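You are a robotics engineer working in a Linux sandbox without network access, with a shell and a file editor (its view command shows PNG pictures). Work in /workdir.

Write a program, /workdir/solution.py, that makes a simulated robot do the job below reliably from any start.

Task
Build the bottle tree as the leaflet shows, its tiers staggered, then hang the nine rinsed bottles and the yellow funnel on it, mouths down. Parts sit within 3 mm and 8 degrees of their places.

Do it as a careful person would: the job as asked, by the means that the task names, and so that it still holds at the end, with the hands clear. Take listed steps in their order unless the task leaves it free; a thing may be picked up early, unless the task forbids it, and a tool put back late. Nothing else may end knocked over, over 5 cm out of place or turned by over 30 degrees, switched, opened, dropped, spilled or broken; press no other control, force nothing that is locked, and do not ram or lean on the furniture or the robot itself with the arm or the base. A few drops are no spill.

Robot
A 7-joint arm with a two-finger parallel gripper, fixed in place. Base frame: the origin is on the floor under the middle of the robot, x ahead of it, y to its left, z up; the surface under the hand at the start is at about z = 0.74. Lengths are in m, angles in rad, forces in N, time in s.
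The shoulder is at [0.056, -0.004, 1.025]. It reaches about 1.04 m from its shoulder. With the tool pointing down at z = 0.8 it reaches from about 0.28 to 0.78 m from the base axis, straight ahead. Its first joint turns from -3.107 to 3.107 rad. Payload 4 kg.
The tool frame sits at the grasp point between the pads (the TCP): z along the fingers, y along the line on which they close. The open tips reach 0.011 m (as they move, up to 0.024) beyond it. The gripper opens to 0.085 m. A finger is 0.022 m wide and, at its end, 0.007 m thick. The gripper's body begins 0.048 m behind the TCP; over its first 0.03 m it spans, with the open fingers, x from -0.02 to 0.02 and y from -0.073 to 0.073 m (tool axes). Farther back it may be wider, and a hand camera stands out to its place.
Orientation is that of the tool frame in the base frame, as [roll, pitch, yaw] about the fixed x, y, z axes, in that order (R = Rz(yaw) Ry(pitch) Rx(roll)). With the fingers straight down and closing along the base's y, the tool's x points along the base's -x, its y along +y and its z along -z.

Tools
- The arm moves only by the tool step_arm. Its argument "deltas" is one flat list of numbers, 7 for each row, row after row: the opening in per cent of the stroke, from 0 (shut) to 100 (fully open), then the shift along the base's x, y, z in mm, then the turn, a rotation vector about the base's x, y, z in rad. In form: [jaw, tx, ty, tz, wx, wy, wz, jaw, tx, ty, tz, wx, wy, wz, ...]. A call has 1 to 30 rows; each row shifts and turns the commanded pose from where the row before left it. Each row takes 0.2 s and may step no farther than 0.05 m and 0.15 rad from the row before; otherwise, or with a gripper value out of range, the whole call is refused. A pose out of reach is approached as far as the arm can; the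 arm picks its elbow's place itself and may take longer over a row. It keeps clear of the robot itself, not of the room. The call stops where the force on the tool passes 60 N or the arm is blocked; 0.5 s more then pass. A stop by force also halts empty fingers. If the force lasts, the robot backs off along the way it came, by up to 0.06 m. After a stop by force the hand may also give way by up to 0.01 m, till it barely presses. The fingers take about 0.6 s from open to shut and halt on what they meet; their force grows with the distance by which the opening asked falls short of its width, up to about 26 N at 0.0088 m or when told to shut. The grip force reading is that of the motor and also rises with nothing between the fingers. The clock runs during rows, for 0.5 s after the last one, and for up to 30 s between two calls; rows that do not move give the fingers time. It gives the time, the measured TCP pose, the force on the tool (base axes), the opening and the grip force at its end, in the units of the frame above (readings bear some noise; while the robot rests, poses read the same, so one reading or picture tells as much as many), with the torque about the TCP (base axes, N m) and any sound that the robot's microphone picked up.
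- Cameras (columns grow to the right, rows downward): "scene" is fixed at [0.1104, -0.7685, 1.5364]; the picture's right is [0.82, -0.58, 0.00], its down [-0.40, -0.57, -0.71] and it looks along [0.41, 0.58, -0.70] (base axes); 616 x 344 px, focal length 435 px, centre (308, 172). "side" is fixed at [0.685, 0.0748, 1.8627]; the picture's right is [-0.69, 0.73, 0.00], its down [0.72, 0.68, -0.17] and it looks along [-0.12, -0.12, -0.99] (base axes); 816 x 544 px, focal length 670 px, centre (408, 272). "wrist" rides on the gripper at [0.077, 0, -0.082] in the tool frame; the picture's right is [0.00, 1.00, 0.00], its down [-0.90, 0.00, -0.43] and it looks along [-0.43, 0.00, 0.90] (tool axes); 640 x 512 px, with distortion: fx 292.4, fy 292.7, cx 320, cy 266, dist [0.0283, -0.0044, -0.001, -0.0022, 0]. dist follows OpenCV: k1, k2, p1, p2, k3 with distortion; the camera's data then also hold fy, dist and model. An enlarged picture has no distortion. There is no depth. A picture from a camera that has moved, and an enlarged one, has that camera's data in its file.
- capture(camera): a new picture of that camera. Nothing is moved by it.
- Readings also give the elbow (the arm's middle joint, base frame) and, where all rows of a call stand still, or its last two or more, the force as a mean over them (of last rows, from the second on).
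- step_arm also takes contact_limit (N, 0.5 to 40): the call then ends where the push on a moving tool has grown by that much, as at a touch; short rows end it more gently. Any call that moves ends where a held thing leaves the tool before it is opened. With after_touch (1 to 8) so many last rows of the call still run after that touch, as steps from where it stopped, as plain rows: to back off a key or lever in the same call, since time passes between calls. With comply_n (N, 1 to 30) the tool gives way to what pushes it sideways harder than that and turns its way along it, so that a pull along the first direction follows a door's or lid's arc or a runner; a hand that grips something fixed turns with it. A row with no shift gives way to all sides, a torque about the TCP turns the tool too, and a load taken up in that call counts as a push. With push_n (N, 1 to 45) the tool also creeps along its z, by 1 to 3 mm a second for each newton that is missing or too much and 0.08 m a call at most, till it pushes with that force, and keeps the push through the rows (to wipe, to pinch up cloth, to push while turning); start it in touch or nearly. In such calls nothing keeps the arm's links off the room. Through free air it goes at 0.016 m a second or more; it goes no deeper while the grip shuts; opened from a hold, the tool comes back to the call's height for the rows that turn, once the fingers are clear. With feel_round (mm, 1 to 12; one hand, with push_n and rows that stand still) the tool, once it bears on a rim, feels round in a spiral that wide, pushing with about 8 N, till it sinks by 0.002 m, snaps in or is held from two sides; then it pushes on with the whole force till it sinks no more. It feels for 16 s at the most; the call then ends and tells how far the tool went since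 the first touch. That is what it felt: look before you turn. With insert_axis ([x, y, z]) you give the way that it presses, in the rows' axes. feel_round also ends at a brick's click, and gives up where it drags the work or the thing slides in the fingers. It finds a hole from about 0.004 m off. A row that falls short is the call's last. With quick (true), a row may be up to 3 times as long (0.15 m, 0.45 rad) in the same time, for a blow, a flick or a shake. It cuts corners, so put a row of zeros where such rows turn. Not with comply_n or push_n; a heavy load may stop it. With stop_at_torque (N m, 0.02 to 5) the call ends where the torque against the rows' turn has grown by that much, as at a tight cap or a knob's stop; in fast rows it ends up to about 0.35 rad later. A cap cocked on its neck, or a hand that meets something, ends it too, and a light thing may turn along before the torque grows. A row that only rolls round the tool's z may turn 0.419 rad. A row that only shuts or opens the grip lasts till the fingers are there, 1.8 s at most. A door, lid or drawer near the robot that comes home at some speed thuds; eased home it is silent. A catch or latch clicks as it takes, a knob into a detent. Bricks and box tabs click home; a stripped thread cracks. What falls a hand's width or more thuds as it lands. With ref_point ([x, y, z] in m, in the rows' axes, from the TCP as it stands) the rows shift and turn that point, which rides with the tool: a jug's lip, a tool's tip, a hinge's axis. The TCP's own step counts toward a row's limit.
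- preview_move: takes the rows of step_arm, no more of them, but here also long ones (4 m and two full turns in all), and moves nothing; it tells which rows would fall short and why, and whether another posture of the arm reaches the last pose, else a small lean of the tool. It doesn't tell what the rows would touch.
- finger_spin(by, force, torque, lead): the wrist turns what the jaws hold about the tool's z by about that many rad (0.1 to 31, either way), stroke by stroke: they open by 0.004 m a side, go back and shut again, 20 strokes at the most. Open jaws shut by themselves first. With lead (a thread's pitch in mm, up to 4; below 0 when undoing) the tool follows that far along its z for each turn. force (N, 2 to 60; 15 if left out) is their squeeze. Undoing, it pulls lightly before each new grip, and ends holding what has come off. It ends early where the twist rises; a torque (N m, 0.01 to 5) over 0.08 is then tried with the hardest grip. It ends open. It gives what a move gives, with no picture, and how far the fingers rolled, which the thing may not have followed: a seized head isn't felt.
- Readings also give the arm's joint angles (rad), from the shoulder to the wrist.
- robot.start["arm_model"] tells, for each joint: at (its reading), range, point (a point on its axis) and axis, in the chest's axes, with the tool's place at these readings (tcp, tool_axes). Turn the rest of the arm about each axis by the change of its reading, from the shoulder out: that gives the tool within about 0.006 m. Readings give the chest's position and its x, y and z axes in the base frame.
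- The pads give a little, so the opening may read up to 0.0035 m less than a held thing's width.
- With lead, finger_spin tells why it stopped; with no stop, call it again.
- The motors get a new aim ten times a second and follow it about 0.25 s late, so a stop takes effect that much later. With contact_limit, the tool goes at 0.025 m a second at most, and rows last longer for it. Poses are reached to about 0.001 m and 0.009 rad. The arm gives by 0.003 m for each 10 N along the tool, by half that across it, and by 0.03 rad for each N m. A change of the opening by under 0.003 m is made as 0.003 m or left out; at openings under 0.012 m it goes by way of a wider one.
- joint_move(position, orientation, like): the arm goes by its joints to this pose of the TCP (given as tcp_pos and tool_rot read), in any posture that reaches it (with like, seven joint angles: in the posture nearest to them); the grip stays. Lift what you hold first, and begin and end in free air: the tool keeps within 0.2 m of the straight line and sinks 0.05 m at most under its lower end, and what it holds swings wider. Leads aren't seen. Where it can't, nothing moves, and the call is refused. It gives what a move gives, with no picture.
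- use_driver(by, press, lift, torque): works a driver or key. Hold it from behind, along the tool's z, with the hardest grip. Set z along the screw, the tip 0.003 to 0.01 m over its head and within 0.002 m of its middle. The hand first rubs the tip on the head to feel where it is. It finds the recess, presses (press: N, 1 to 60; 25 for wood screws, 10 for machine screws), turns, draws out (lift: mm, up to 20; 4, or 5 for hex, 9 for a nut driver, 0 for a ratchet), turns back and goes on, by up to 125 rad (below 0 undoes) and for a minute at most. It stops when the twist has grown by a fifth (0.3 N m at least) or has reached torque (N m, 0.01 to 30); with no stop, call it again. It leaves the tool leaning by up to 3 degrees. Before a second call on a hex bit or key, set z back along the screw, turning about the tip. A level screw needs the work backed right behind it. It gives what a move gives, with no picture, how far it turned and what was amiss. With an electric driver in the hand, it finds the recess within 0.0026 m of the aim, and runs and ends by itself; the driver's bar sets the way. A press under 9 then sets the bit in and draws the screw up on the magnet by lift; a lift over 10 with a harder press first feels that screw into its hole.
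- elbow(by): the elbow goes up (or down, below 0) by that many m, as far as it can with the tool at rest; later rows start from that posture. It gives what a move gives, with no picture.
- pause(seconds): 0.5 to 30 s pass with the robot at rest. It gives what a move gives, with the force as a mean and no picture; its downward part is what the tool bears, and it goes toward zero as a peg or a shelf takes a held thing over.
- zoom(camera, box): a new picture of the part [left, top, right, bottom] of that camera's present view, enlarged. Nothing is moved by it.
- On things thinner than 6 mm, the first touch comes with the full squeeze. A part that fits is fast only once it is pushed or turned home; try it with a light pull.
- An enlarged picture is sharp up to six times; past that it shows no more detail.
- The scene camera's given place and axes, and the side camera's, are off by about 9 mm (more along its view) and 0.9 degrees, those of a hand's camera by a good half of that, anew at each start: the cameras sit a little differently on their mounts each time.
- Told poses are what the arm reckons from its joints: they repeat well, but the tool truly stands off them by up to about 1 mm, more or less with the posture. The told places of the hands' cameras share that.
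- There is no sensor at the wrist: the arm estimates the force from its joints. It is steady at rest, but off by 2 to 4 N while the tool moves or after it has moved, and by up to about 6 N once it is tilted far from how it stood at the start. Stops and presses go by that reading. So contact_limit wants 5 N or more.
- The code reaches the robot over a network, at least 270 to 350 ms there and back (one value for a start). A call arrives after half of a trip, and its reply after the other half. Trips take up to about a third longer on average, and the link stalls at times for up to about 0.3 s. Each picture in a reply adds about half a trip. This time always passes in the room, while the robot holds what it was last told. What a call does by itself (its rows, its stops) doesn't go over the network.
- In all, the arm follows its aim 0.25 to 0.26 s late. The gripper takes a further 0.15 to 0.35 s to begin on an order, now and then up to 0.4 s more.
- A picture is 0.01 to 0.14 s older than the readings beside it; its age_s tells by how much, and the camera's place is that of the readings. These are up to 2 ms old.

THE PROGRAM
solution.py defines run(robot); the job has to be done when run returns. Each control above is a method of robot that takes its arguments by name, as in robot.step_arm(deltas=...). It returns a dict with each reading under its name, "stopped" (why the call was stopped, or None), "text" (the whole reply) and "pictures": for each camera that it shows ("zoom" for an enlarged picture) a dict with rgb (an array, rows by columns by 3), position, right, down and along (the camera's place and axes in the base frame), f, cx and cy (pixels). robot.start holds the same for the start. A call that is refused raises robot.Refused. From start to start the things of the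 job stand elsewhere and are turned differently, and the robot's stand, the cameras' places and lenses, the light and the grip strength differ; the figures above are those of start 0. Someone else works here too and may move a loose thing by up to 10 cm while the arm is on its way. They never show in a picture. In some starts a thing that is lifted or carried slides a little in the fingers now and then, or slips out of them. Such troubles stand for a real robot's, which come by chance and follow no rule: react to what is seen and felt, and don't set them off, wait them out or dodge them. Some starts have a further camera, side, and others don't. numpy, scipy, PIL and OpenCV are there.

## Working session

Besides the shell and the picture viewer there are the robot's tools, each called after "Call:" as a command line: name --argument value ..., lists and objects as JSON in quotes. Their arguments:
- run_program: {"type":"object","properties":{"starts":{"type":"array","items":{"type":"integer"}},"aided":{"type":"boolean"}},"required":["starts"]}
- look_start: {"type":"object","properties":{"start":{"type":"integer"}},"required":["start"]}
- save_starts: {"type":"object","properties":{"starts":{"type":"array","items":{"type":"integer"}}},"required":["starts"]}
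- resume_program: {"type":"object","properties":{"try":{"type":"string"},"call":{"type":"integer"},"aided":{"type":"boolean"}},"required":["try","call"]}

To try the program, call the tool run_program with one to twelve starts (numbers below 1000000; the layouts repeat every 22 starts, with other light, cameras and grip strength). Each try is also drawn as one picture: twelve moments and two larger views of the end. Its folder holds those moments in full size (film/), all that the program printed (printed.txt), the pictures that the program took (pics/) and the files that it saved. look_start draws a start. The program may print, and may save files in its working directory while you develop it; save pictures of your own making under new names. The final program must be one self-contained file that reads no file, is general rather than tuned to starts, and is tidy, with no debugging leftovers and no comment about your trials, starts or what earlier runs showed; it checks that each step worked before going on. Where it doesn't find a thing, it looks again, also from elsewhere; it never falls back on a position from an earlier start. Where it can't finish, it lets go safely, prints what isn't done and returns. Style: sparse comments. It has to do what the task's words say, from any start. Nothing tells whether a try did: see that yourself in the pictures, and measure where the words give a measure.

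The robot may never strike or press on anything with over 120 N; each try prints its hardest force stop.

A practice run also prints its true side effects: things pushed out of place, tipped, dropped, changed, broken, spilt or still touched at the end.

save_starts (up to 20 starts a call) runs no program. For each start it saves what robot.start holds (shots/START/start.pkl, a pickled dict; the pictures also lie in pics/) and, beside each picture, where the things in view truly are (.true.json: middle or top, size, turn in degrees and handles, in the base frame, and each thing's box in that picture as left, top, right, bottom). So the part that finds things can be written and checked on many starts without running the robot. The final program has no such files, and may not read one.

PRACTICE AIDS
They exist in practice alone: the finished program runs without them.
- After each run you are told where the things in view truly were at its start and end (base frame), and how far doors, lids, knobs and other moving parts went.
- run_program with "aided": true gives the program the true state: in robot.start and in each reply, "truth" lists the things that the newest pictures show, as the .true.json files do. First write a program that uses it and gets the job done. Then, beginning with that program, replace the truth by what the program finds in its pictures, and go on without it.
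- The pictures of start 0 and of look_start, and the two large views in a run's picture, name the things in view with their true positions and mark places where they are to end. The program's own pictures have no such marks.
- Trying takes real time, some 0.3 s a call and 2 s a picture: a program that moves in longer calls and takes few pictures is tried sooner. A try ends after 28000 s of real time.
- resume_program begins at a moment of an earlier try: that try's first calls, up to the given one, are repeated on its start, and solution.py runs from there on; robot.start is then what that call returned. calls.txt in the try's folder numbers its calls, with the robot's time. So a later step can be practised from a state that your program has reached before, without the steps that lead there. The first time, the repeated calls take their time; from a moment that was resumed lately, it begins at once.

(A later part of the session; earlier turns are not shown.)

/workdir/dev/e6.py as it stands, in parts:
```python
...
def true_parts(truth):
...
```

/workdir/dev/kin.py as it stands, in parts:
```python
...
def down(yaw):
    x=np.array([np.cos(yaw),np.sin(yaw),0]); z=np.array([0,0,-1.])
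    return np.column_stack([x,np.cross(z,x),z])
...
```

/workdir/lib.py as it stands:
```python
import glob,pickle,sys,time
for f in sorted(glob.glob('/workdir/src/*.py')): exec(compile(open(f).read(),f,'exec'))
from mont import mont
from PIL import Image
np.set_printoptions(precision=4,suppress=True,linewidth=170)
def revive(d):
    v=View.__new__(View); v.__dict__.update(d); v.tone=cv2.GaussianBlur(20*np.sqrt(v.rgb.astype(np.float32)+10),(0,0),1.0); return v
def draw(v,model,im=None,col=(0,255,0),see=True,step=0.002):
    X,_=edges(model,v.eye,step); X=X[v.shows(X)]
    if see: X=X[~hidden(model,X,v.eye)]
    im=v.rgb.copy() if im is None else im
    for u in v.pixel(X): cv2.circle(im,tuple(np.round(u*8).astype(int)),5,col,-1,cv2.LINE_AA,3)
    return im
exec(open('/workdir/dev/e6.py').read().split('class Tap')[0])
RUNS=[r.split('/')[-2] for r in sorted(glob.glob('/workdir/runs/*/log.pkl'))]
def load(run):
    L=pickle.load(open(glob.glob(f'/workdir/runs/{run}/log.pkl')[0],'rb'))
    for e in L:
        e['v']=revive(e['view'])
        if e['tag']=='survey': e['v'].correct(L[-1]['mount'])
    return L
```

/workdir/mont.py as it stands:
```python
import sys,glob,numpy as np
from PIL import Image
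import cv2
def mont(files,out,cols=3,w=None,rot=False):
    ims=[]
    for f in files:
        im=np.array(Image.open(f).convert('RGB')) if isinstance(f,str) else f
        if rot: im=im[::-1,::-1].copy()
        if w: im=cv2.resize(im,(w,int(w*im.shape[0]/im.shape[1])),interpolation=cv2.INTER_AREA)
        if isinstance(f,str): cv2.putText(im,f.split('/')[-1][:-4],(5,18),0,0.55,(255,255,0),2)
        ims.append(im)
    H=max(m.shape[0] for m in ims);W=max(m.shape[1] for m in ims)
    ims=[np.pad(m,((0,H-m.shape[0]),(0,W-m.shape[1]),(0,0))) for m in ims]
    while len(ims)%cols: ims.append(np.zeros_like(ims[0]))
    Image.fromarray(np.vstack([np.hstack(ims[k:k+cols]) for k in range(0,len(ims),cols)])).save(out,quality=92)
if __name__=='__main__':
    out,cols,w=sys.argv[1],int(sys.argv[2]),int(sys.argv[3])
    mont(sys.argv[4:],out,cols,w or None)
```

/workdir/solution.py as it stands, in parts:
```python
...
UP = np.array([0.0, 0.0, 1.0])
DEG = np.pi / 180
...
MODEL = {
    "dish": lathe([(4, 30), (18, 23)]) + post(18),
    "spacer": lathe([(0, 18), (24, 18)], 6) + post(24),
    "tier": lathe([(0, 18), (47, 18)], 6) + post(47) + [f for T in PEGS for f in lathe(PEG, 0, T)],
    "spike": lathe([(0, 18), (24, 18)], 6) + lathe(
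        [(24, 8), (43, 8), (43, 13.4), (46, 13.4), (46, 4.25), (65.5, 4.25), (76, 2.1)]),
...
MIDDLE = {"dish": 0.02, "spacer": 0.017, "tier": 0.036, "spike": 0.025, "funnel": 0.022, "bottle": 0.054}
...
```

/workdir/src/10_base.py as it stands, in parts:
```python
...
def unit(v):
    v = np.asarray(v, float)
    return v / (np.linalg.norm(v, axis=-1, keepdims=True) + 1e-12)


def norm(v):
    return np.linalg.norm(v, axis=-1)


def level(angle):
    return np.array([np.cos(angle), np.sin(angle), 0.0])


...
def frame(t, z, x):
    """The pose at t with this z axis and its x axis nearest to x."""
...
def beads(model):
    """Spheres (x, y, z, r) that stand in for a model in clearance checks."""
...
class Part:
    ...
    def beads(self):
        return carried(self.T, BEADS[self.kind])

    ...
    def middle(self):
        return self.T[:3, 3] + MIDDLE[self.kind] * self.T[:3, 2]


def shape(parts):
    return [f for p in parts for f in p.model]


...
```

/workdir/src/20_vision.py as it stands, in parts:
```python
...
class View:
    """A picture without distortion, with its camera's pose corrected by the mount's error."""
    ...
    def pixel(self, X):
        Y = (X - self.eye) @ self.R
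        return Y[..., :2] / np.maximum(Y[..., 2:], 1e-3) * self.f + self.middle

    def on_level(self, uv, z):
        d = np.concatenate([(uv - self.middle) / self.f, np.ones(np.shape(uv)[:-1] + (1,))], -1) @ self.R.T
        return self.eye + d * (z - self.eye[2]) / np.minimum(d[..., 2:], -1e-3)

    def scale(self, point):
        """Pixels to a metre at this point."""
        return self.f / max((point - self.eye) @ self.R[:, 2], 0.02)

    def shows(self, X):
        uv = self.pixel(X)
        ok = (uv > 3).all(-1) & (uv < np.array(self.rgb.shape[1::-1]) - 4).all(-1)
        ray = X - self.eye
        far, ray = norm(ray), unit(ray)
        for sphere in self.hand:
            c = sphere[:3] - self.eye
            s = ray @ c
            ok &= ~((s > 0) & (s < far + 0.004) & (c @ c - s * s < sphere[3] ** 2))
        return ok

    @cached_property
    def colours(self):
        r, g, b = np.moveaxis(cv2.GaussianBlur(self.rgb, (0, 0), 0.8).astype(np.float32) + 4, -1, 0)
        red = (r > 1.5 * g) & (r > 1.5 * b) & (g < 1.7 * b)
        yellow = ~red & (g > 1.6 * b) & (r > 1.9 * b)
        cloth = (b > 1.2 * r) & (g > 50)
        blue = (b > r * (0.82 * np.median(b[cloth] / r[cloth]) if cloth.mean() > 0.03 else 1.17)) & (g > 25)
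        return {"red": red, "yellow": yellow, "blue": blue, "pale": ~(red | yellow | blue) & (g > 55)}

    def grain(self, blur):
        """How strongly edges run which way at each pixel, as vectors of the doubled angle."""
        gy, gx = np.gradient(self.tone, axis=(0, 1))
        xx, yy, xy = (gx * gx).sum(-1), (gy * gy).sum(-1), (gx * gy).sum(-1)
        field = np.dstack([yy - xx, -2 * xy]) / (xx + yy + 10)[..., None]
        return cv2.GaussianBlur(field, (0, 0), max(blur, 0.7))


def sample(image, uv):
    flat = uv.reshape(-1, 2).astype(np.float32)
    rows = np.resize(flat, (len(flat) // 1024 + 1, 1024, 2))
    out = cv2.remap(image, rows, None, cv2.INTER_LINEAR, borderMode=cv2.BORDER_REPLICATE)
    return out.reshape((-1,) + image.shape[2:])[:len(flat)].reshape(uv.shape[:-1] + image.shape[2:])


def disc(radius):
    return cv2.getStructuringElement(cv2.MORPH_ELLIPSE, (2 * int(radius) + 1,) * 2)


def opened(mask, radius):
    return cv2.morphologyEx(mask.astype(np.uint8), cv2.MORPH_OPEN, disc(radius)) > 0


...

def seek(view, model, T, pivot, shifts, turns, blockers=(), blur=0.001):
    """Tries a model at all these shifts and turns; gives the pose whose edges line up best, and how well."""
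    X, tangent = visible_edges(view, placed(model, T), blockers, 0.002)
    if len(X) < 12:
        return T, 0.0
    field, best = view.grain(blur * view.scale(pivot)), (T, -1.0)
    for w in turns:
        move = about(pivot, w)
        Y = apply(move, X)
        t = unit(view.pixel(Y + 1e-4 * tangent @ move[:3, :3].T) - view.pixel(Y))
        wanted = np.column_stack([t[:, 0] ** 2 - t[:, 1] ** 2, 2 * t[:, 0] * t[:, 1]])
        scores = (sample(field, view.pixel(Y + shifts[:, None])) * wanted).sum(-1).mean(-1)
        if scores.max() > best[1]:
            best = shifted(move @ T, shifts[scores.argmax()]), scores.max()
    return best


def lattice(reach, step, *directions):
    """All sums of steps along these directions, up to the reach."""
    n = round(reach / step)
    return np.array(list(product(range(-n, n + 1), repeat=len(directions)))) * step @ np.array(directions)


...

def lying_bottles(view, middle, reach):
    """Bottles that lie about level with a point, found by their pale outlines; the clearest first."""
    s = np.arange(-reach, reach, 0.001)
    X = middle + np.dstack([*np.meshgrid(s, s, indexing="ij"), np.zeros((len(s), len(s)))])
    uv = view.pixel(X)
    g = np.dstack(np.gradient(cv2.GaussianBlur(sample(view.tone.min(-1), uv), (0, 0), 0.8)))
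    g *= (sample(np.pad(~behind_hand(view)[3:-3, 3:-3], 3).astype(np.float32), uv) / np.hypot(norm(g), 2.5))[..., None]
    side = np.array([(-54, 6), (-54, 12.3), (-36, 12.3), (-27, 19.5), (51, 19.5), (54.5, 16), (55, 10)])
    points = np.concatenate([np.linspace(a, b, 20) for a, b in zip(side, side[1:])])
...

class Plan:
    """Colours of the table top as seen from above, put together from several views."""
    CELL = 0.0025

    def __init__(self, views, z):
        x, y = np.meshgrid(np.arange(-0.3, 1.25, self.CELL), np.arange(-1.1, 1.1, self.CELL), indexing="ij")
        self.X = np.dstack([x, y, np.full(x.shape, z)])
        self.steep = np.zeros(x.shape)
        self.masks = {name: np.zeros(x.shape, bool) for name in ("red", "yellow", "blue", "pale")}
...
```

View /workdir/pics/a.jpg

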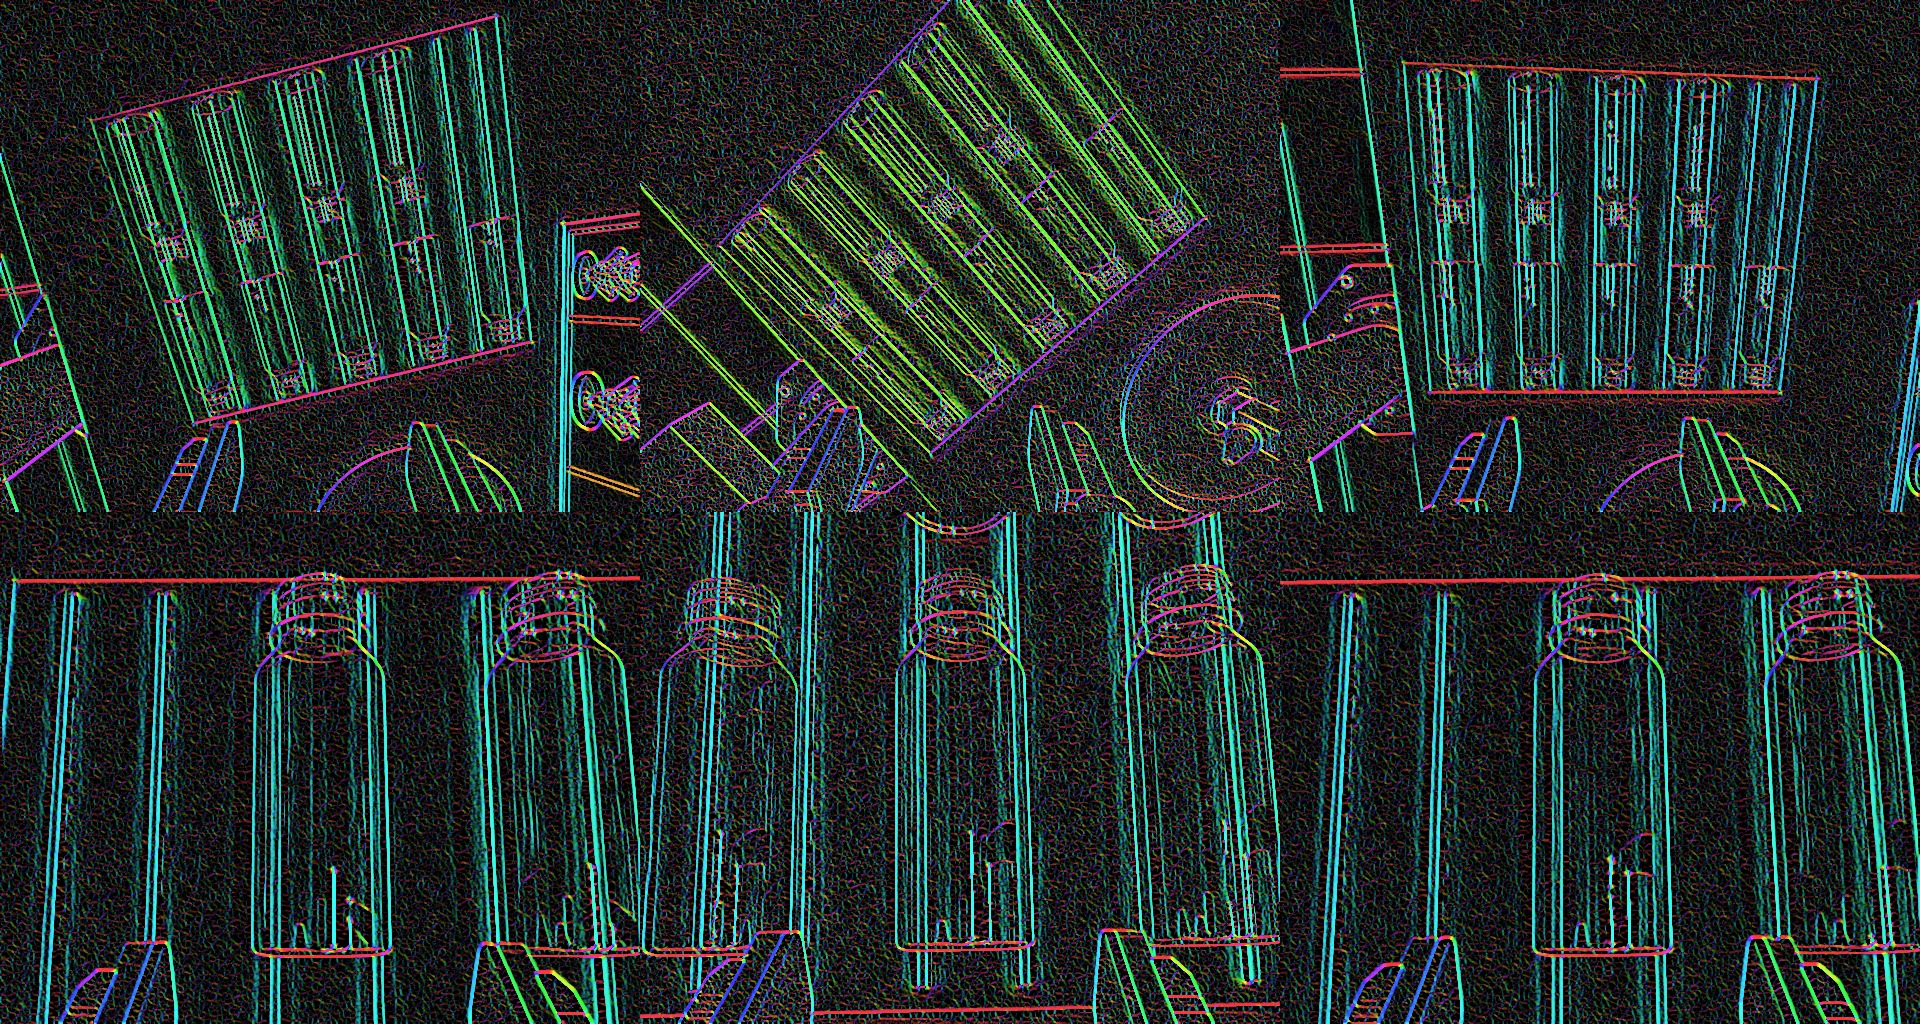

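```bash
cd /workdir && python3 - <<'E'
s=open('src/20_vision.py').read()
a=s.index('    def grain(self, blur):'); b=s.index('def sample(')
s=s[:a]+'''    @cached_property
    def steps(self):
        """Steps in colour as vectors of twice their direction's angle, of length 1 where they are strong."""
        gy, gx = np.gradient(self.tone, axis=(0, 1))
        xx, yy, xy = (gx * gx).sum(-1), (gy * gy).sum(-1), (gx * gy).sum(-1)
        return np.dstack([yy - xx, -2 * xy]) / (xx + yy + 10)[..., None]

    @cached_property
    def glints(self):
        """The same for thin bright lines, which outline a clear bottle."""
        grey = cv2.GaussianBlur(self.tone.mean(-1), (0, 0), 0.6)
        xx, yy, xy = (cv2.Sobel(grey, -1, *order, ksize=3) / 4 for order in ((2, 0), (0, 2), (1, 1)))
        d = np.dstack([xx - yy, 2 * xy])
        strength = np.clip(norm(d) / 2 - (xx + yy) / 2, 0, norm(d))
        return (unit(d) * (strength / np.hypot(strength, 1.0))[..., None]).astype(np.float32)


def overhead(views, middle, reach, cell=0.0006):
    """Pictures taken from one point, joined into one that looks straight down."""
    eye, n = views[0].eye, int(reach / cell)
    picture = {"rgb": np.zeros((2 * n, 2 * n, 3), np.uint8), "position": eye, "along": -UP, "right": level(0),
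               "f": (eye[2] - middle[2]) / cell, "cx": n + (eye[0] - middle[0]) / cell, "cy": n - (eye[1] - middle[1]) / cell}
    X = View(picture).on_level(np.mgrid[:2 * n, :2 * n].T, middle[2])
    for view in views:
        uv = view.pixel(X)
        inside = view.frames(uv)
        picture["rgb"][inside] = sample(view.rgb, uv[inside])
    return View(picture, hand=views[0].hand)


'''+s[b:]
s=s.replace('''    def shows(self, X):
        uv = self.pixel(X)
        ok = (uv > 3).all(-1) & (uv < np.array(self.rgb.shape[1::-1]) - 4).all(-1)
        ray = X - self.eye
''','''    def frames(self, uv):
        return (uv > 3).all(-1) & (uv < np.array(self.rgb.shape[1::-1]) - 4).all(-1)

    def shows(self, X):
        ok, ray = self.frames(self.pixel(X)), X - self.eye
''')
s=s.replace("def seek(view, model, T, pivot, shifts, turns, blockers=(), blur=0.001):","def seek(view, field, model, T, pivot, shifts, turns, blur, blockers=()):")
s=s.replace("field, best = view.grain(blur * view.scale(pivot)), (T, -1.0)","field, best = cv2.GaussianBlur(field, (0, 0), max(0.5, blur * view.scale(pivot))), (T, -1.0)")
a=s.index('def lying_bottles('); b=s.index('class Plan:')
s=s[:a]+'''def settle_bottle(view, part, reach, turn):
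    """Fits a lying bottle near its pose; gives how well its outline is seen."""
    model, T = MODEL["bottle"], part.T
    ahead = unit(T[:3, 2] * [1, 1, 0])
    across, ray = np.cross(UP, ahead), unit(part.middle - view.eye)
    T, _ = seek(view, view.glints, model, T, part.middle, lattice(reach, 0.001, ahead, across), lattice(turn, 0.02, UP), 0.0007)
    shifts = (lattice(0.0012, 0.0004, ahead, across) + lattice(0.004, 0.002, ray)[:, None]).reshape(-1, 3)
    part.T, score = seek(view, view.glints, model, T, Part("bottle", T).middle, shifts, lattice(0.015, 0.0075, UP), 0.0003)
    return score


def lying_bottles(view, middle, reach):
    """Bottles about level with a point in a view from overhead, with how clearly each is seen."""
    n, found = int(reach * 1000), []
    field = cv2.GaussianBlur(view.glints, (0, 0), 0.0004 * view.scale(middle))
    grid = np.mgrid[-n:n, -n:n].T / 1000
    for a in np.arange(0, 180, 3) * DEG:
        X = middle + grid @ np.array([level(a), level(a + 90 * DEG)])
        f = sample(field, view.pixel(X))

        def lines(turn, box, play):
            along = f @ level(-2 * (a + turn * DEG))[:2].astype(np.float32)
            return cv2.dilate(cv2.blur(np.maximum(2 * along - norm(f), 0), box), np.ones(play[::-1], np.uint8))

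        side, neck, base = lines(0, (70, 1), (1, 3)), lines(90, (15, 19), (3, 1)), lines(90, (3, 27), (11, 1))
        shoulder = {1: lines(40, (7, 7), (3, 3)), -1: lines(-40, (7, 7), (3, 3))}
        for way in (1, -1):
            pieces = [(side, 12, 20), (side, 12, -20), (neck, -45, 0), (base, 54, 0),
                      (shoulder[way], -31, 16), (shoulder[-way], -31, -16)]
            score = np.prod([np.roll(image, (-y, -way * s), (0, 1)) for image, s, y in pieces], 0) ** (1 / 6)
            peaks = (score > 0.06) & (score == cv2.dilate(score, np.ones((21, 21), np.uint8)))
            found += [(value, x, way * level(a)) for value, x in zip(score[peaks], X[peaks])]
    tried, kept = [], []
    for value, x, axis in sorted(found, key=lambda f: -f[0]):
        if len(tried) < 20 and all(norm(x - p.middle) > 0.008 or axis @ p.T[:3, 2] < 0.9 for p, _ in tried):
            part = Part("bottle", frame(x - MIDDLE["bottle"] * axis, axis, UP))
            tried.append((part, np.sqrt(value * max(0, settle_bottle(view, part, 0.004, 0.04)))))
    for part, score in sorted(tried, key=lambda f: -f[1]):
        if all(cdist(part.beads[:, :3], other.beads[:, :3]).min() > 0.022 for other, _ in kept):
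            kept.append((part, score))
    return kept


'''+s[b:]
open('src/20_vision.py','w').write(s)
E
cat > t_bot.py <<'E'
exec(open('lib.py').read())
for r in RUNS:
    for e in load(r):
        if e['tag']=='mat':
            B=[p for p in true_parts(e['truth']) if p.kind=='bottle']; c=np.mean([p.middle for p in B],0); t=time.time()
            F=lying_bottles(overhead([e['v']],c,0.24),c,0.22); out=[]
            for p,sc in F[:12]:
                b=min(B,key=lambda b:norm(b.middle-p.middle)); d=norm(b.T[:3,3]-p.T[:3,3])
                out.append(f"{sc:.2f}"+(f"({d*1000:.0f})" if d<0.01 else "X"))
            print(r,round(time.time()-t,1),*out)
E
python3 t_bot.py
```

```text
009_start0 1.6 0.37(1) 0.35(1) 0.34(2) 0.31(4) 0.30(4) 0.30(4) 0.30(4) 0.29(4) 0.29(3) 0.15X
010_start2 2.0 0.37(2) 0.35(2) 0.31(4) 0.27(4) 0.27(2) 0.26(4) 0.26(4) 0.26(4) 0.25X 0.24(2)
010_start4 2.2 0.43(3) 0.40(2) 0.39(4) 0.31(4) 0.30(4) 0.29(4) 0.27(4) 0.27(4) 0.25(4)
010_start5 2.0 0.40(3) 0.37(4) 0.36(2) 0.36(2) 0.32(4) 0.32(4) 0.31(4) 0.27(4) 0.24(4) 0.24X 0.23X
011_start10 2.0 0.41(0) 0.40(2) 0.35(4) 0.34(4) 0.33(2) 0.31(4) 0.31(5) 0.28(5) 0.28(4) 0.18X
011_start12 2.0 0.42(4) 0.38(1) 0.37(4) 0.34(4) 0.32(4) 0.31(4) 0.29(4) 0.28(4) 0.28(3) 0.27X/workdir/src/20_vision.py:346: RuntimeWarning: invalid value encountered in power
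  score = np.prod([np.roll(image, (-y, -way * s), (0, 1)) for image, s, y in pieces], 0) ** (1 / 6)
```

```bash
cd /workdir && ls -la . src dev runs && cat src/10_base.py
```

```text
.:
total 152
drwxr-xr-x  8 agent agent  4096 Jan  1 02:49 .
drwxr-xr-x 22 root  root   4096 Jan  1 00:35 ..
drwxr-xr-x  2 agent agent  4096 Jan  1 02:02 dev
-rw-r--r--  1 agent agent  1244 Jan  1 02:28 funnels.pkl
-rw-r--r--  1 agent agent  1025 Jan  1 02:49 lib.py
-rw-r--r--  1 agent agent   176 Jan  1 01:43 m0.npy
-rw-r--r--  1 agent agent  2147 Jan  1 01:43 m1.py
-rw-r--r--  1 agent agent  1637 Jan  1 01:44 m2.py
-rw-r--r--  1 agent agent  1350 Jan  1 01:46 m3.py
-rw-r--r--  1 agent agent  1387 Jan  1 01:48 m4.py
-rw-r--r--  1 agent agent  1665 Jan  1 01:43 meas.py
-rw-r--r--  1 agent agent   910 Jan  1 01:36 mont.py
-rw-r--r--  1 agent agent   986 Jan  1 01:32 montage.py
drwxr-xr-x  2 agent agent  4096 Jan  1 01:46 pics
drwxr-xr-x 23 agent agent  4096 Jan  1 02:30 runs
drwxr-xr-x 24 agent agent  4096 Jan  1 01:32 shots
-rw-r--r--  1 agent agent 49916 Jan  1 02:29 solution.py
drwxr-xr-x  2 agent agent  4096 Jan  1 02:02 src
drwxr-xr-x  3 agent agent  4096 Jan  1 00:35 start0
-rw-r--r--  1 agent agent   833 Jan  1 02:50 t1.py
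-rw-r--r--  1 agent agent   535 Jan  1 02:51 t_bot.py
-rw-r--r--  1 agent agent   807 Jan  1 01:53 t_cal.py
-rw-r--r--  1 agent agent   765 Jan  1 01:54 t_fing.py
-rw-r--r--  1 agent agent  1998 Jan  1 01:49 t_hang.py
-rw-r--r--  1 agent agent  1047 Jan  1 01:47 t_ik.py
-rw-r--r--  1 agent agent   924 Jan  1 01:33 truth.py

dev:
total 52
drwxr-xr-x 2 agent agent 4096 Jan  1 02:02 .
drwxr-xr-x 8 agent agent 4096 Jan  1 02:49 ..
-rw-r--r-- 1 agent agent 1148 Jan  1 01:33 base.py
-rw-r--r-- 1 agent agent  289 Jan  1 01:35 e1.py
-rw-r--r-- 1 agent agent 2544 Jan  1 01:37 e2.py
-rw-r--r-- 1 agent agent 3127 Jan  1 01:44 e3.py
-rw-r--r-- 1 agent agent 1780 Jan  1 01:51 e4.py
-rw-r--r-- 1 agent agent 3216 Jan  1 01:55 e5.py
-rw-r--r-- 1 agent agent 6767 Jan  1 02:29 e6.py
-rw-r--r-- 1 agent agent 1510 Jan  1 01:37 kin.py
-rw-r--r-- 1 agent agent 4320 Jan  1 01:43 vis.py

runs:
total 92
drwxr-xr-x 23 agent agent 4096 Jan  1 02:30 .
drwxr-xr-x  8 agent agent 4096 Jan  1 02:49 ..
drwxr-xr-x  4 agent agent 4096 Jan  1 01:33 003_start0
drwxr-xr-x  4 agent agent 4096 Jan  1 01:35 004_start0
drwxr-xr-x  4 agent agent 4096 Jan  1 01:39 005_start0
drwxr-xr-x  4 agent agent 4096 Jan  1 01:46 006_start0
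drwxr-xr-x  4 agent agent 4096 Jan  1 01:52 007_start0
drwxr-xr-x  4 agent agent 4096 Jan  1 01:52 007_start7
drwxr-xr-x  4 agent agent 4096 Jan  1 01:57 008_start0
drwxr-xr-x  4 agent agent 4096 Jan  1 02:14 009_start0
drwxr-xr-x  4 agent agent 4096 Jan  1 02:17 010_start1
drwxr-xr-x  4 agent agent 4096 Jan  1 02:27 010_start2
drwxr-xr-x  4 agent agent 4096 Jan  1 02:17 010_start3
drwxr-xr-x  4 agent agent 4096 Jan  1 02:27 010_start4
drwxr-xr-x  4 agent agent 4096 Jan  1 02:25 010_start5
drwxr-xr-x  4 agent agent 4096 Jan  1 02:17 010_start6
drwxr-xr-x  4 agent agent 4096 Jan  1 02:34 011_start1
drwxr-xr-x  4 agent agent 4096 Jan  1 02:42 011_start10
drwxr-xr-x  4 agent agent 4096 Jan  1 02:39 011_start11
drwxr-xr-x  4 agent agent 4096 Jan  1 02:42 011_start12
drwxr-xr-x  4 agent agent 4096 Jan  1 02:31 011_start7
drwxr-xr-x  4 agent agent 4096 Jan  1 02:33 011_start8
drwxr-xr-x  4 agent agent 4096 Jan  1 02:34 011_start9

src:
total 72
drwxr-xr-x 2 agent agent  4096 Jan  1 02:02 .
drwxr-xr-x 8 agent agent  4096 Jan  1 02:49 ..
-rw-r--r-- 1 agent agent 13326 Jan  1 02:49 10_base.py
-rw-r--r-- 1 agent agent 20719 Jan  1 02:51 20_vision.py
-rw-r--r-- 1 agent agent  7527 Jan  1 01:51 30_arm.py
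-rw-r--r-- 1 agent agent  1161 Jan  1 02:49 40_plan.py
-rw-r--r-- 1 agent agent  9512 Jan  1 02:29 50_job.py
"""Builds the bottle tree and hangs the bottles and the funnel on it."""
from functools import cached_property
from itertools import product

import cv2
import numpy as np
from scipy import ndimage
from scipy.spatial import ConvexHull
from scipy.spatial.distance import cdist
from scipy.spatial.transform import Rotation

UP = np.array([0.0, 0.0, 1.0])
DEG = np.pi / 180


class Trouble(Exception):
    """A step did not work out."""


def unit(v):
    v = np.asarray(v, float)
    return v / (np.linalg.norm(v, axis=-1, keepdims=True) + 1e-12)


def norm(v):
    return np.linalg.norm(v, axis=-1)


def level(angle):
    return np.array([np.cos(angle), np.sin(angle), 0.0])


def heading(v):
    return np.arctan2(v[1], v[0])


def slant(v):
    return np.arctan2(norm(v[..., :2]), v[..., 2])


def wrap(a, period=2 * np.pi):
    return (a + period / 2) % period - period / 2


def pose(t=(0, 0, 0), w=(0, 0, 0)):
    T = np.eye(4)
    T[:3, :3] = cv2.Rodrigues(np.asarray(w, float))[0]
    T[:3, 3] = t
    return T


def frame(t, z, x):
    """The pose at t with this z axis and its x axis nearest to x."""
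    z = unit(z)
    y = unit(np.cross(z, x))
    T = np.eye(4)
    T[:3] = np.column_stack([np.cross(y, z), y, z, t])
    return T


def turn_of(R):
    return Rotation.from_matrix(R[..., :3, :3]).as_rotvec()


def inv(T):
    return np.linalg.inv(T)


def apply(T, X):
    return X @ np.swapaxes(T[..., :3, :3], -1, -2) + T[..., None, :3, 3]


def shifted(T, d):
    T = T.copy()
    T[..., :3, 3] += d
    return T


def backed(T, distance):
    return shifted(T, -distance * T[..., :3, 2])


def about(point, w):
    """The turn by w about a point."""
    return pose(point, w) @ pose(-point)


def spins(angles):
    return np.array([pose(w=UP * a * DEG) for a in angles])


def gap(A, B):
    """Shift and turn, in base axes, that lead from pose A to pose B."""
    return B[..., :3, 3] - A[..., :3, 3], turn_of(B[..., :3, :3] @ np.swapaxes(A[..., :3, :3], -1, -2))


def between(A, B, step=0.03, turn=0.1):
    d, w = gap(A, B)
    n = max(1, int(np.ceil(max(norm(d) / step, norm(w) / turn))))
    path = np.array([pose(w=w * k / n) @ A for k in range(1, n + 1)])
    path[:, :3, 3] = A[:3, 3] + np.arange(1, n + 1)[:, None] / n * d
    return path


# ---------------------------------------------------------------- the parts

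ROUND, HEX, CLEAR = range(3)


def lathe(profile, form=ROUND, T=np.eye(4)):
    """Frusta from (height, radius) pairs in mm. A hexagon's radius is taken to its flats."""
    P = np.array(profile, float) / 1000
    return [(T, a[0], b[0], a[1], b[1], form) for a, b in zip(P, P[1:]) if b[0] > a[0]]


def hoops(*circles):
    return [(np.eye(4), z / 1000, z / 1000, r / 1000, r / 1000, ROUND) for z, r in circles]


def prism(height):
    return lathe([(0, 18), (height, 18)], HEX)


def post(z):
    return lathe([(z, 10), (z + 11, 10), (z + 16, 7.2)], HEX)


def placed(model, T):
    return [(T @ f[0],) + f[1:] for f in model]


PEGS = [pose(w=UP * 120 * DEG * k) @ pose(0.0003 * UP, [0, 45 * DEG, 0]) for k in range(3)]
PEG = [(20, 6.6), (46, 6.6), (46, 13.8), (49, 13.8), (49, 8.5), (63.4, 8.5), (98.7, 3.1)]
COLLAR, PEG_LENGTH, SAG = 0.049, 0.05, 6 * DEG
RIM = hoops((22, 116))
MODEL = {
    "dish": lathe([(4, 30), (18, 23)]) + post(18) + RIM,
    "spacer": prism(24) + post(24),
    "tier": prism(47) + post(47) + [f for T in PEGS for f in lathe(PEG, ROUND, T)],
    "spike": prism(24) + lathe([(24, 8), (43, 8), (43, 13.4), (46, 13.4), (46, 4.25), (65.5, 4.25), (76, 2.1)]),
    "funnel": lathe([(0, 35), (8, 35), (43, 8), (72.5, 7.2)]),
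    "bottle": lathe([(0, 12.3), (18, 12.3), (27, 19.5), (105.5, 19.5)], CLEAR)
    + hoops((0, 12), (14.7, 15), (107, 18.5)),
}
COLOUR = {"dish": "red", "tier": "red", "spacer": "pale", "spike": "pale", "funnel": "yellow"}
SEAT = {"dish": 0.018, "spacer": 0.024, "tier": 0.047, "spike": 0.011}
MIDDLE = {"dish": 0.02, "spacer": 0.017, "tier": 0.032, "spike": 0.025, "funnel": 0.022, "bottle": 0.054}
SYMMETRY = {"spacer": 60, "tier": 120, "spike": 60, "funnel": 20, "bottle": 10}
GRIP_WIDTH = {"spacer": 0.02, "tier": 0.02, "spike": 0.036, "funnel": 0.0155, "bottle": 0.038}
GRIP_HEIGHT = {"spacer": 0.0258, "tier": 0.0488, "spike": 0.009, "funnel": 0.05}
BOTTLE_ON_MAT = 0.0235
LEAFLET, LEAFLET_LEAN = np.array([0.3, 0.43, 0.008]), 30 * DEG


def ring(z, r, form=ROUND, n=24):
    a = (np.arange(6) + 0.5) * 60 * DEG if form == HEX else np.arange(n) * 2 * np.pi / n
    r = r / np.cos(30 * DEG) if form == HEX else r
    return np.column_stack([r * np.cos(a), r * np.sin(a), np.full(len(a), z)])


def corners(model):
    """For each piece of a model, points round both its ends."""
    return [apply(T, np.vstack([ring(z0, r0, form), ring(z1, r1, form)])) for T, z0, z1, r0, r1, form in model]


def spheres_at(X, r):
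    return np.column_stack([X, np.broadcast_to(r, len(X))])


def beads(model):
    """Spheres (x, y, z, r) that stand in for a model in clearance checks."""
    out = []
    for T, z0, z1, r0, r1, form in model:
        r0, r1 = (r * (1.12 if form == HEX else 1) for r in (r0, r1))
        inset = min(0.5 * (z1 - z0), 0.6 * min(r0, r1))
        n = int((z1 - z0 - 2 * inset) / (1.2 * min(r0, r1)) + 1.7)
        for z in np.linspace(z0 + inset, z1 - inset, n * (z1 > z0)):
            r = np.interp(z, [z0, z1], [r0, r1])
            flat = r > 1.5 * (z1 - z0)
            out.append(spheres_at(apply(T, ring(z, 0.7 * r, n=8) if flat else z * UP[None]), 0.3 * r if flat else r))
    return np.vstack(out)


BEADS = {kind: beads(model) for kind, model in MODEL.items()}
BEADS["dish"] = np.vstack([BEADS["dish"], spheres_at(ring(0.013, 0.11, n=56), 0.01)])


def carried(T, spheres):
    X = apply(T, spheres[:, :3])
    return np.concatenate([X, np.broadcast_to(spheres[:, 3:], X.shape[:-1] + (1,))], -1)


class Part:
    def __init__(self, kind, T):
        self.kind, self.T = kind, T

    @property
    def model(self):
        return placed(MODEL[self.kind], self.T)

    @property
    def beads(self):
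        return carried(self.T, BEADS[self.kind])

    @property
    def middle(self):
        return self.T[:3, 3] + MIDDLE[self.kind] * self.T[:3, 2]


def shape(parts):
    return [f for p in parts for f in p.model]


def resting_poses(kind):
    """The ways in which a part can lie on a level top, its middle over the origin; upright first."""
    X, middle, out = np.vstack(corners(MODEL[kind])), MIDDLE[kind] * UP, [np.eye(4)]
    planes = ConvexHull(X).equations
    depths = -planes[:, :3] @ middle - planes[:, 3]
    for plane, depth in sorted(zip(planes, depths), key=lambda p: p[1]):
        stable = (planes[:, :3] @ (middle + depth * plane[:3]) + planes[:, 3]).max() < 1e-4
        if stable and all(abs(slant(T[:3, 2]) - slant(-plane[:3])) > 8 * DEG for T in out):
            out.append(shifted(inv(frame(middle, -plane[:3], [0.1, 0, 1])), depth * UP))
    return out


# ---------------------------------------------------------------- the arm's shape and joints

def tip_reach(width):
    return np.sqrt(0.057 ** 2 - (width / 2 - 0.0052) ** 2) - 0.0325


def hand_beads(width):
    tip, y = tip_reach(width), width / 2
    out = [[0, 0, z, 0.04] for z in (-0.12, -0.155, -0.19, -0.225, -0.26)]
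    out += [[0.081, 0, -0.1, 0.021], [0.055, 0, -0.113, 0.014], [-0.042, 0, -0.092, 0.02],
            [-0.042, 0, -0.114, 0.02], [0.055, 0, -0.148, 0.025]]
    for s in (1, -1):
        out += [[x, s * (y + 0.006), tip - z, 0.007] for x in (-0.005, 0.005) for z in (0.014, 0.028)]
        out += [[x, s * (y + 0.0035), tip - 0.003, 0.0045] for x in (-0.008, 0, 0.008)]
        out += [[0, s * (y + 0.013), tip - 0.052, 0.019], [0, s * (0.036 + 0.5 * y), tip - 0.094, 0.019],
                [0, s * (0.024 + 0.75 * y), tip - 0.073, 0.018],
                [0, s * 0.017, -0.072, 0.026], [0.055, s * 0.029, -0.148, 0.025]]
    return np.array(out)


class Joints:
    """Kinematics of the arm; all methods take stacks of postures or poses."""

    def __init__(self, start):
        model = start["arm_model"]
        chest = np.eye(4)
        chest[:3] = np.column_stack([*start["chest axes"], start["chest position"]])
        self.at = np.array(model["at"])
        self.low, self.high = np.array(model["range"]).T
        self.point = apply(chest, np.array(model["point"]))
        self.axis = unit(np.array(model["axis"]) @ chest[:3, :3].T)
        self.cross = np.cross(np.eye(3), self.axis[:, None])
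        self.tool = chest @ frame(model["tcp"], model["tool_axes"][2], model["tool_axes"][0])
        self.shoulder = self.point[1]

    def forward(self, q):
        """Tool poses, and a point on each joint's axis with that axis."""
        a = (q - self.at)[..., None, None]
        R = np.eye(3) + np.sin(a) * self.cross + (1 - np.cos(a)) * (self.cross @ self.cross)
        link = np.zeros(q.shape + (4, 4))
        link[..., :3, :3], link[..., 3, 3] = R, 1
        link[..., :3, 3] = self.point - (R @ self.point[..., None])[..., 0]
        for k in range(1, 7):
            link[..., k, :, :] = link[..., k - 1, :, :] @ link[..., k, :, :]
        R = link[..., :3, :3]
        points = (R @ self.point[..., None])[..., 0] + link[..., :3, 3]
        return link[..., 6, :, :] @ self.tool, points, (R @ self.axis[..., None])[..., 0]

    def step(self, q, goal):
        """The least change of the joints toward the goal, and how far off they were."""
        T, points, axes = self.forward(q)
        d, w = gap(T, goal)
        e = np.concatenate([d, 0.3 * w], -1)
        J = np.concatenate([np.cross(axes, T[..., None, :3, 3] - points), 0.3 * axes], -1)
        dq = (J @ np.linalg.solve(np.swapaxes(J, -1, -2) @ J + 1e-4 * np.eye(6), e[..., None]))[..., 0]
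        return q + dq / np.maximum(1, np.abs(dq).max(-1, keepdims=True) / 0.5), norm(e)

    def track(self, q, goal, rounds=3):
        for _ in range(rounds):
            q, error = self.step(q, goal)
        return q, error

    def solve(self, goal, swivel=0.0):
        """Postures with the elbow up, or swung aside, and how far each is from its limits."""
        upper, fore = norm(self.point[3] - self.point[1]), norm(self.point[5] - self.point[3])
        u = goal[:, :3, 3] - goal[:, :3, 2] * norm(self.tool[:3, 3] - self.point[5]) - self.shoulder
        span = np.minimum(norm(u), upper + fore - 1e-3)[:, None]
        u = unit(u)
        side = unit(np.cross(UP, u))
        along = (span ** 2 + upper ** 2 - fore ** 2) / (2 * span)
        out = np.cos(swivel) * np.cross(u, side) + np.sin(swivel) * side
        elbow = along * u + np.sqrt(np.maximum(upper ** 2 - along ** 2, 0)) * out
        sign = np.where((elbow * u)[:, :2].sum(1) < 0, -1, 1)
        q1 = np.arctan2(sign * elbow[:, 1], sign * elbow[:, 0])
        q2 = sign * np.arccos(np.clip(elbow[:, 2] / upper, -1, 1))
        R = Rotation.from_euler("ZY", np.column_stack([q1, q2]))
        f = R.inv().apply(unit(span * u - elbow))
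        q3, q4 = np.arctan2(f[:, 1], f[:, 0]), np.arccos(np.clip(f[:, 2], -1, 1))
        R = R * Rotation.from_euler("ZY", np.column_stack([q3, q4]))
        W = np.swapaxes(R.as_matrix(), 1, 2) @ goal[:, :3, :3]
        q5, q6 = np.arctan2(W[:, 1, 2], W[:, 0, 2]), np.arccos(np.clip(W[:, 2, 2], -1, 1))
        q7 = np.arctan2(-W[:, 2, 1], W[:, 2, 0])
        q, error = self.track(np.column_stack([q1, q2, -q3, q4, -q5, q6, -q7]), goal, 4)
        q[:, 6] = wrap(q[:, 6])
        return q, np.where(error < 1e-3, self.slack(q), -1)

    def slack(self, q):
        """Angle left to the nearest joint limit, the stretched elbow and the straight wrist included."""
        room = np.minimum(q - self.low, self.high - q).min(-1)
        return np.minimum(room, np.minimum(q[..., 3] - 0.15, q[..., 5] - 0.1))

    def beads(self, q):
        points = self.forward(q)[1]
        shoulder, elbow, wrist = (points[..., k, None, :] for k in (1, 3, 5))
        s = np.linspace(0, 1, 5)[:, None]
        X = np.concatenate([elbow + s * (wrist - elbow), shoulder + s[2:4] * (elbow - shoulder)], -2)
        r = np.broadcast_to([0.075, 0.06, 0.05, 0.055, 0.068, 0.055, 0.065], X.shape[:-1])
        return np.concatenate([X, r[..., None]], -1)


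class Room:
    """What the arm has to keep clear of: spheres, the leaflet and the table."""

    def __init__(self, table, spheres=(), leaflet=None):
        self.table, self.leaflet = table, leaflet
        self.spheres = np.vstack([[0, 0, -9, 0], *spheres])

    def clearance(self, S):
        X, r = S[..., :3], S[..., 3]
        points, spheres = X.reshape(-1, 3), self.spheres
        nearest = [(cdist(points[k:k + 2000], spheres[:, :3]) - spheres[:, 3]).min(1) for k in range(0, len(points), 2000)]
        d = np.minimum(np.concatenate(nearest).reshape(r.shape), X[..., 2] - self.table)
        if self.leaflet is not None:
            Y = (X - self.leaflet[:3, 3]) @ self.leaflet[:3, :3]
            Y[..., 2] = np.maximum(Y[..., 2], 0)
            d = np.minimum(d, norm(np.maximum(np.abs(Y) - LEAFLET / 2, 0)) - 0.004)
        return (d - r).min(-1)


def leaflet_pose(foot, back):
    """The leaflet's middle, x up its face and z out of it, from the middle of its foot and the way it leans."""
    x = np.cos(LEAFLET_LEAN) * UP + np.sin(LEAFLET_LEAN) * back
    return frame(foot + x * LEAFLET[0] / 2, np.sin(LEAFLET_LEAN) * UP - np.cos(LEAFLET_LEAN) * back, x)
```

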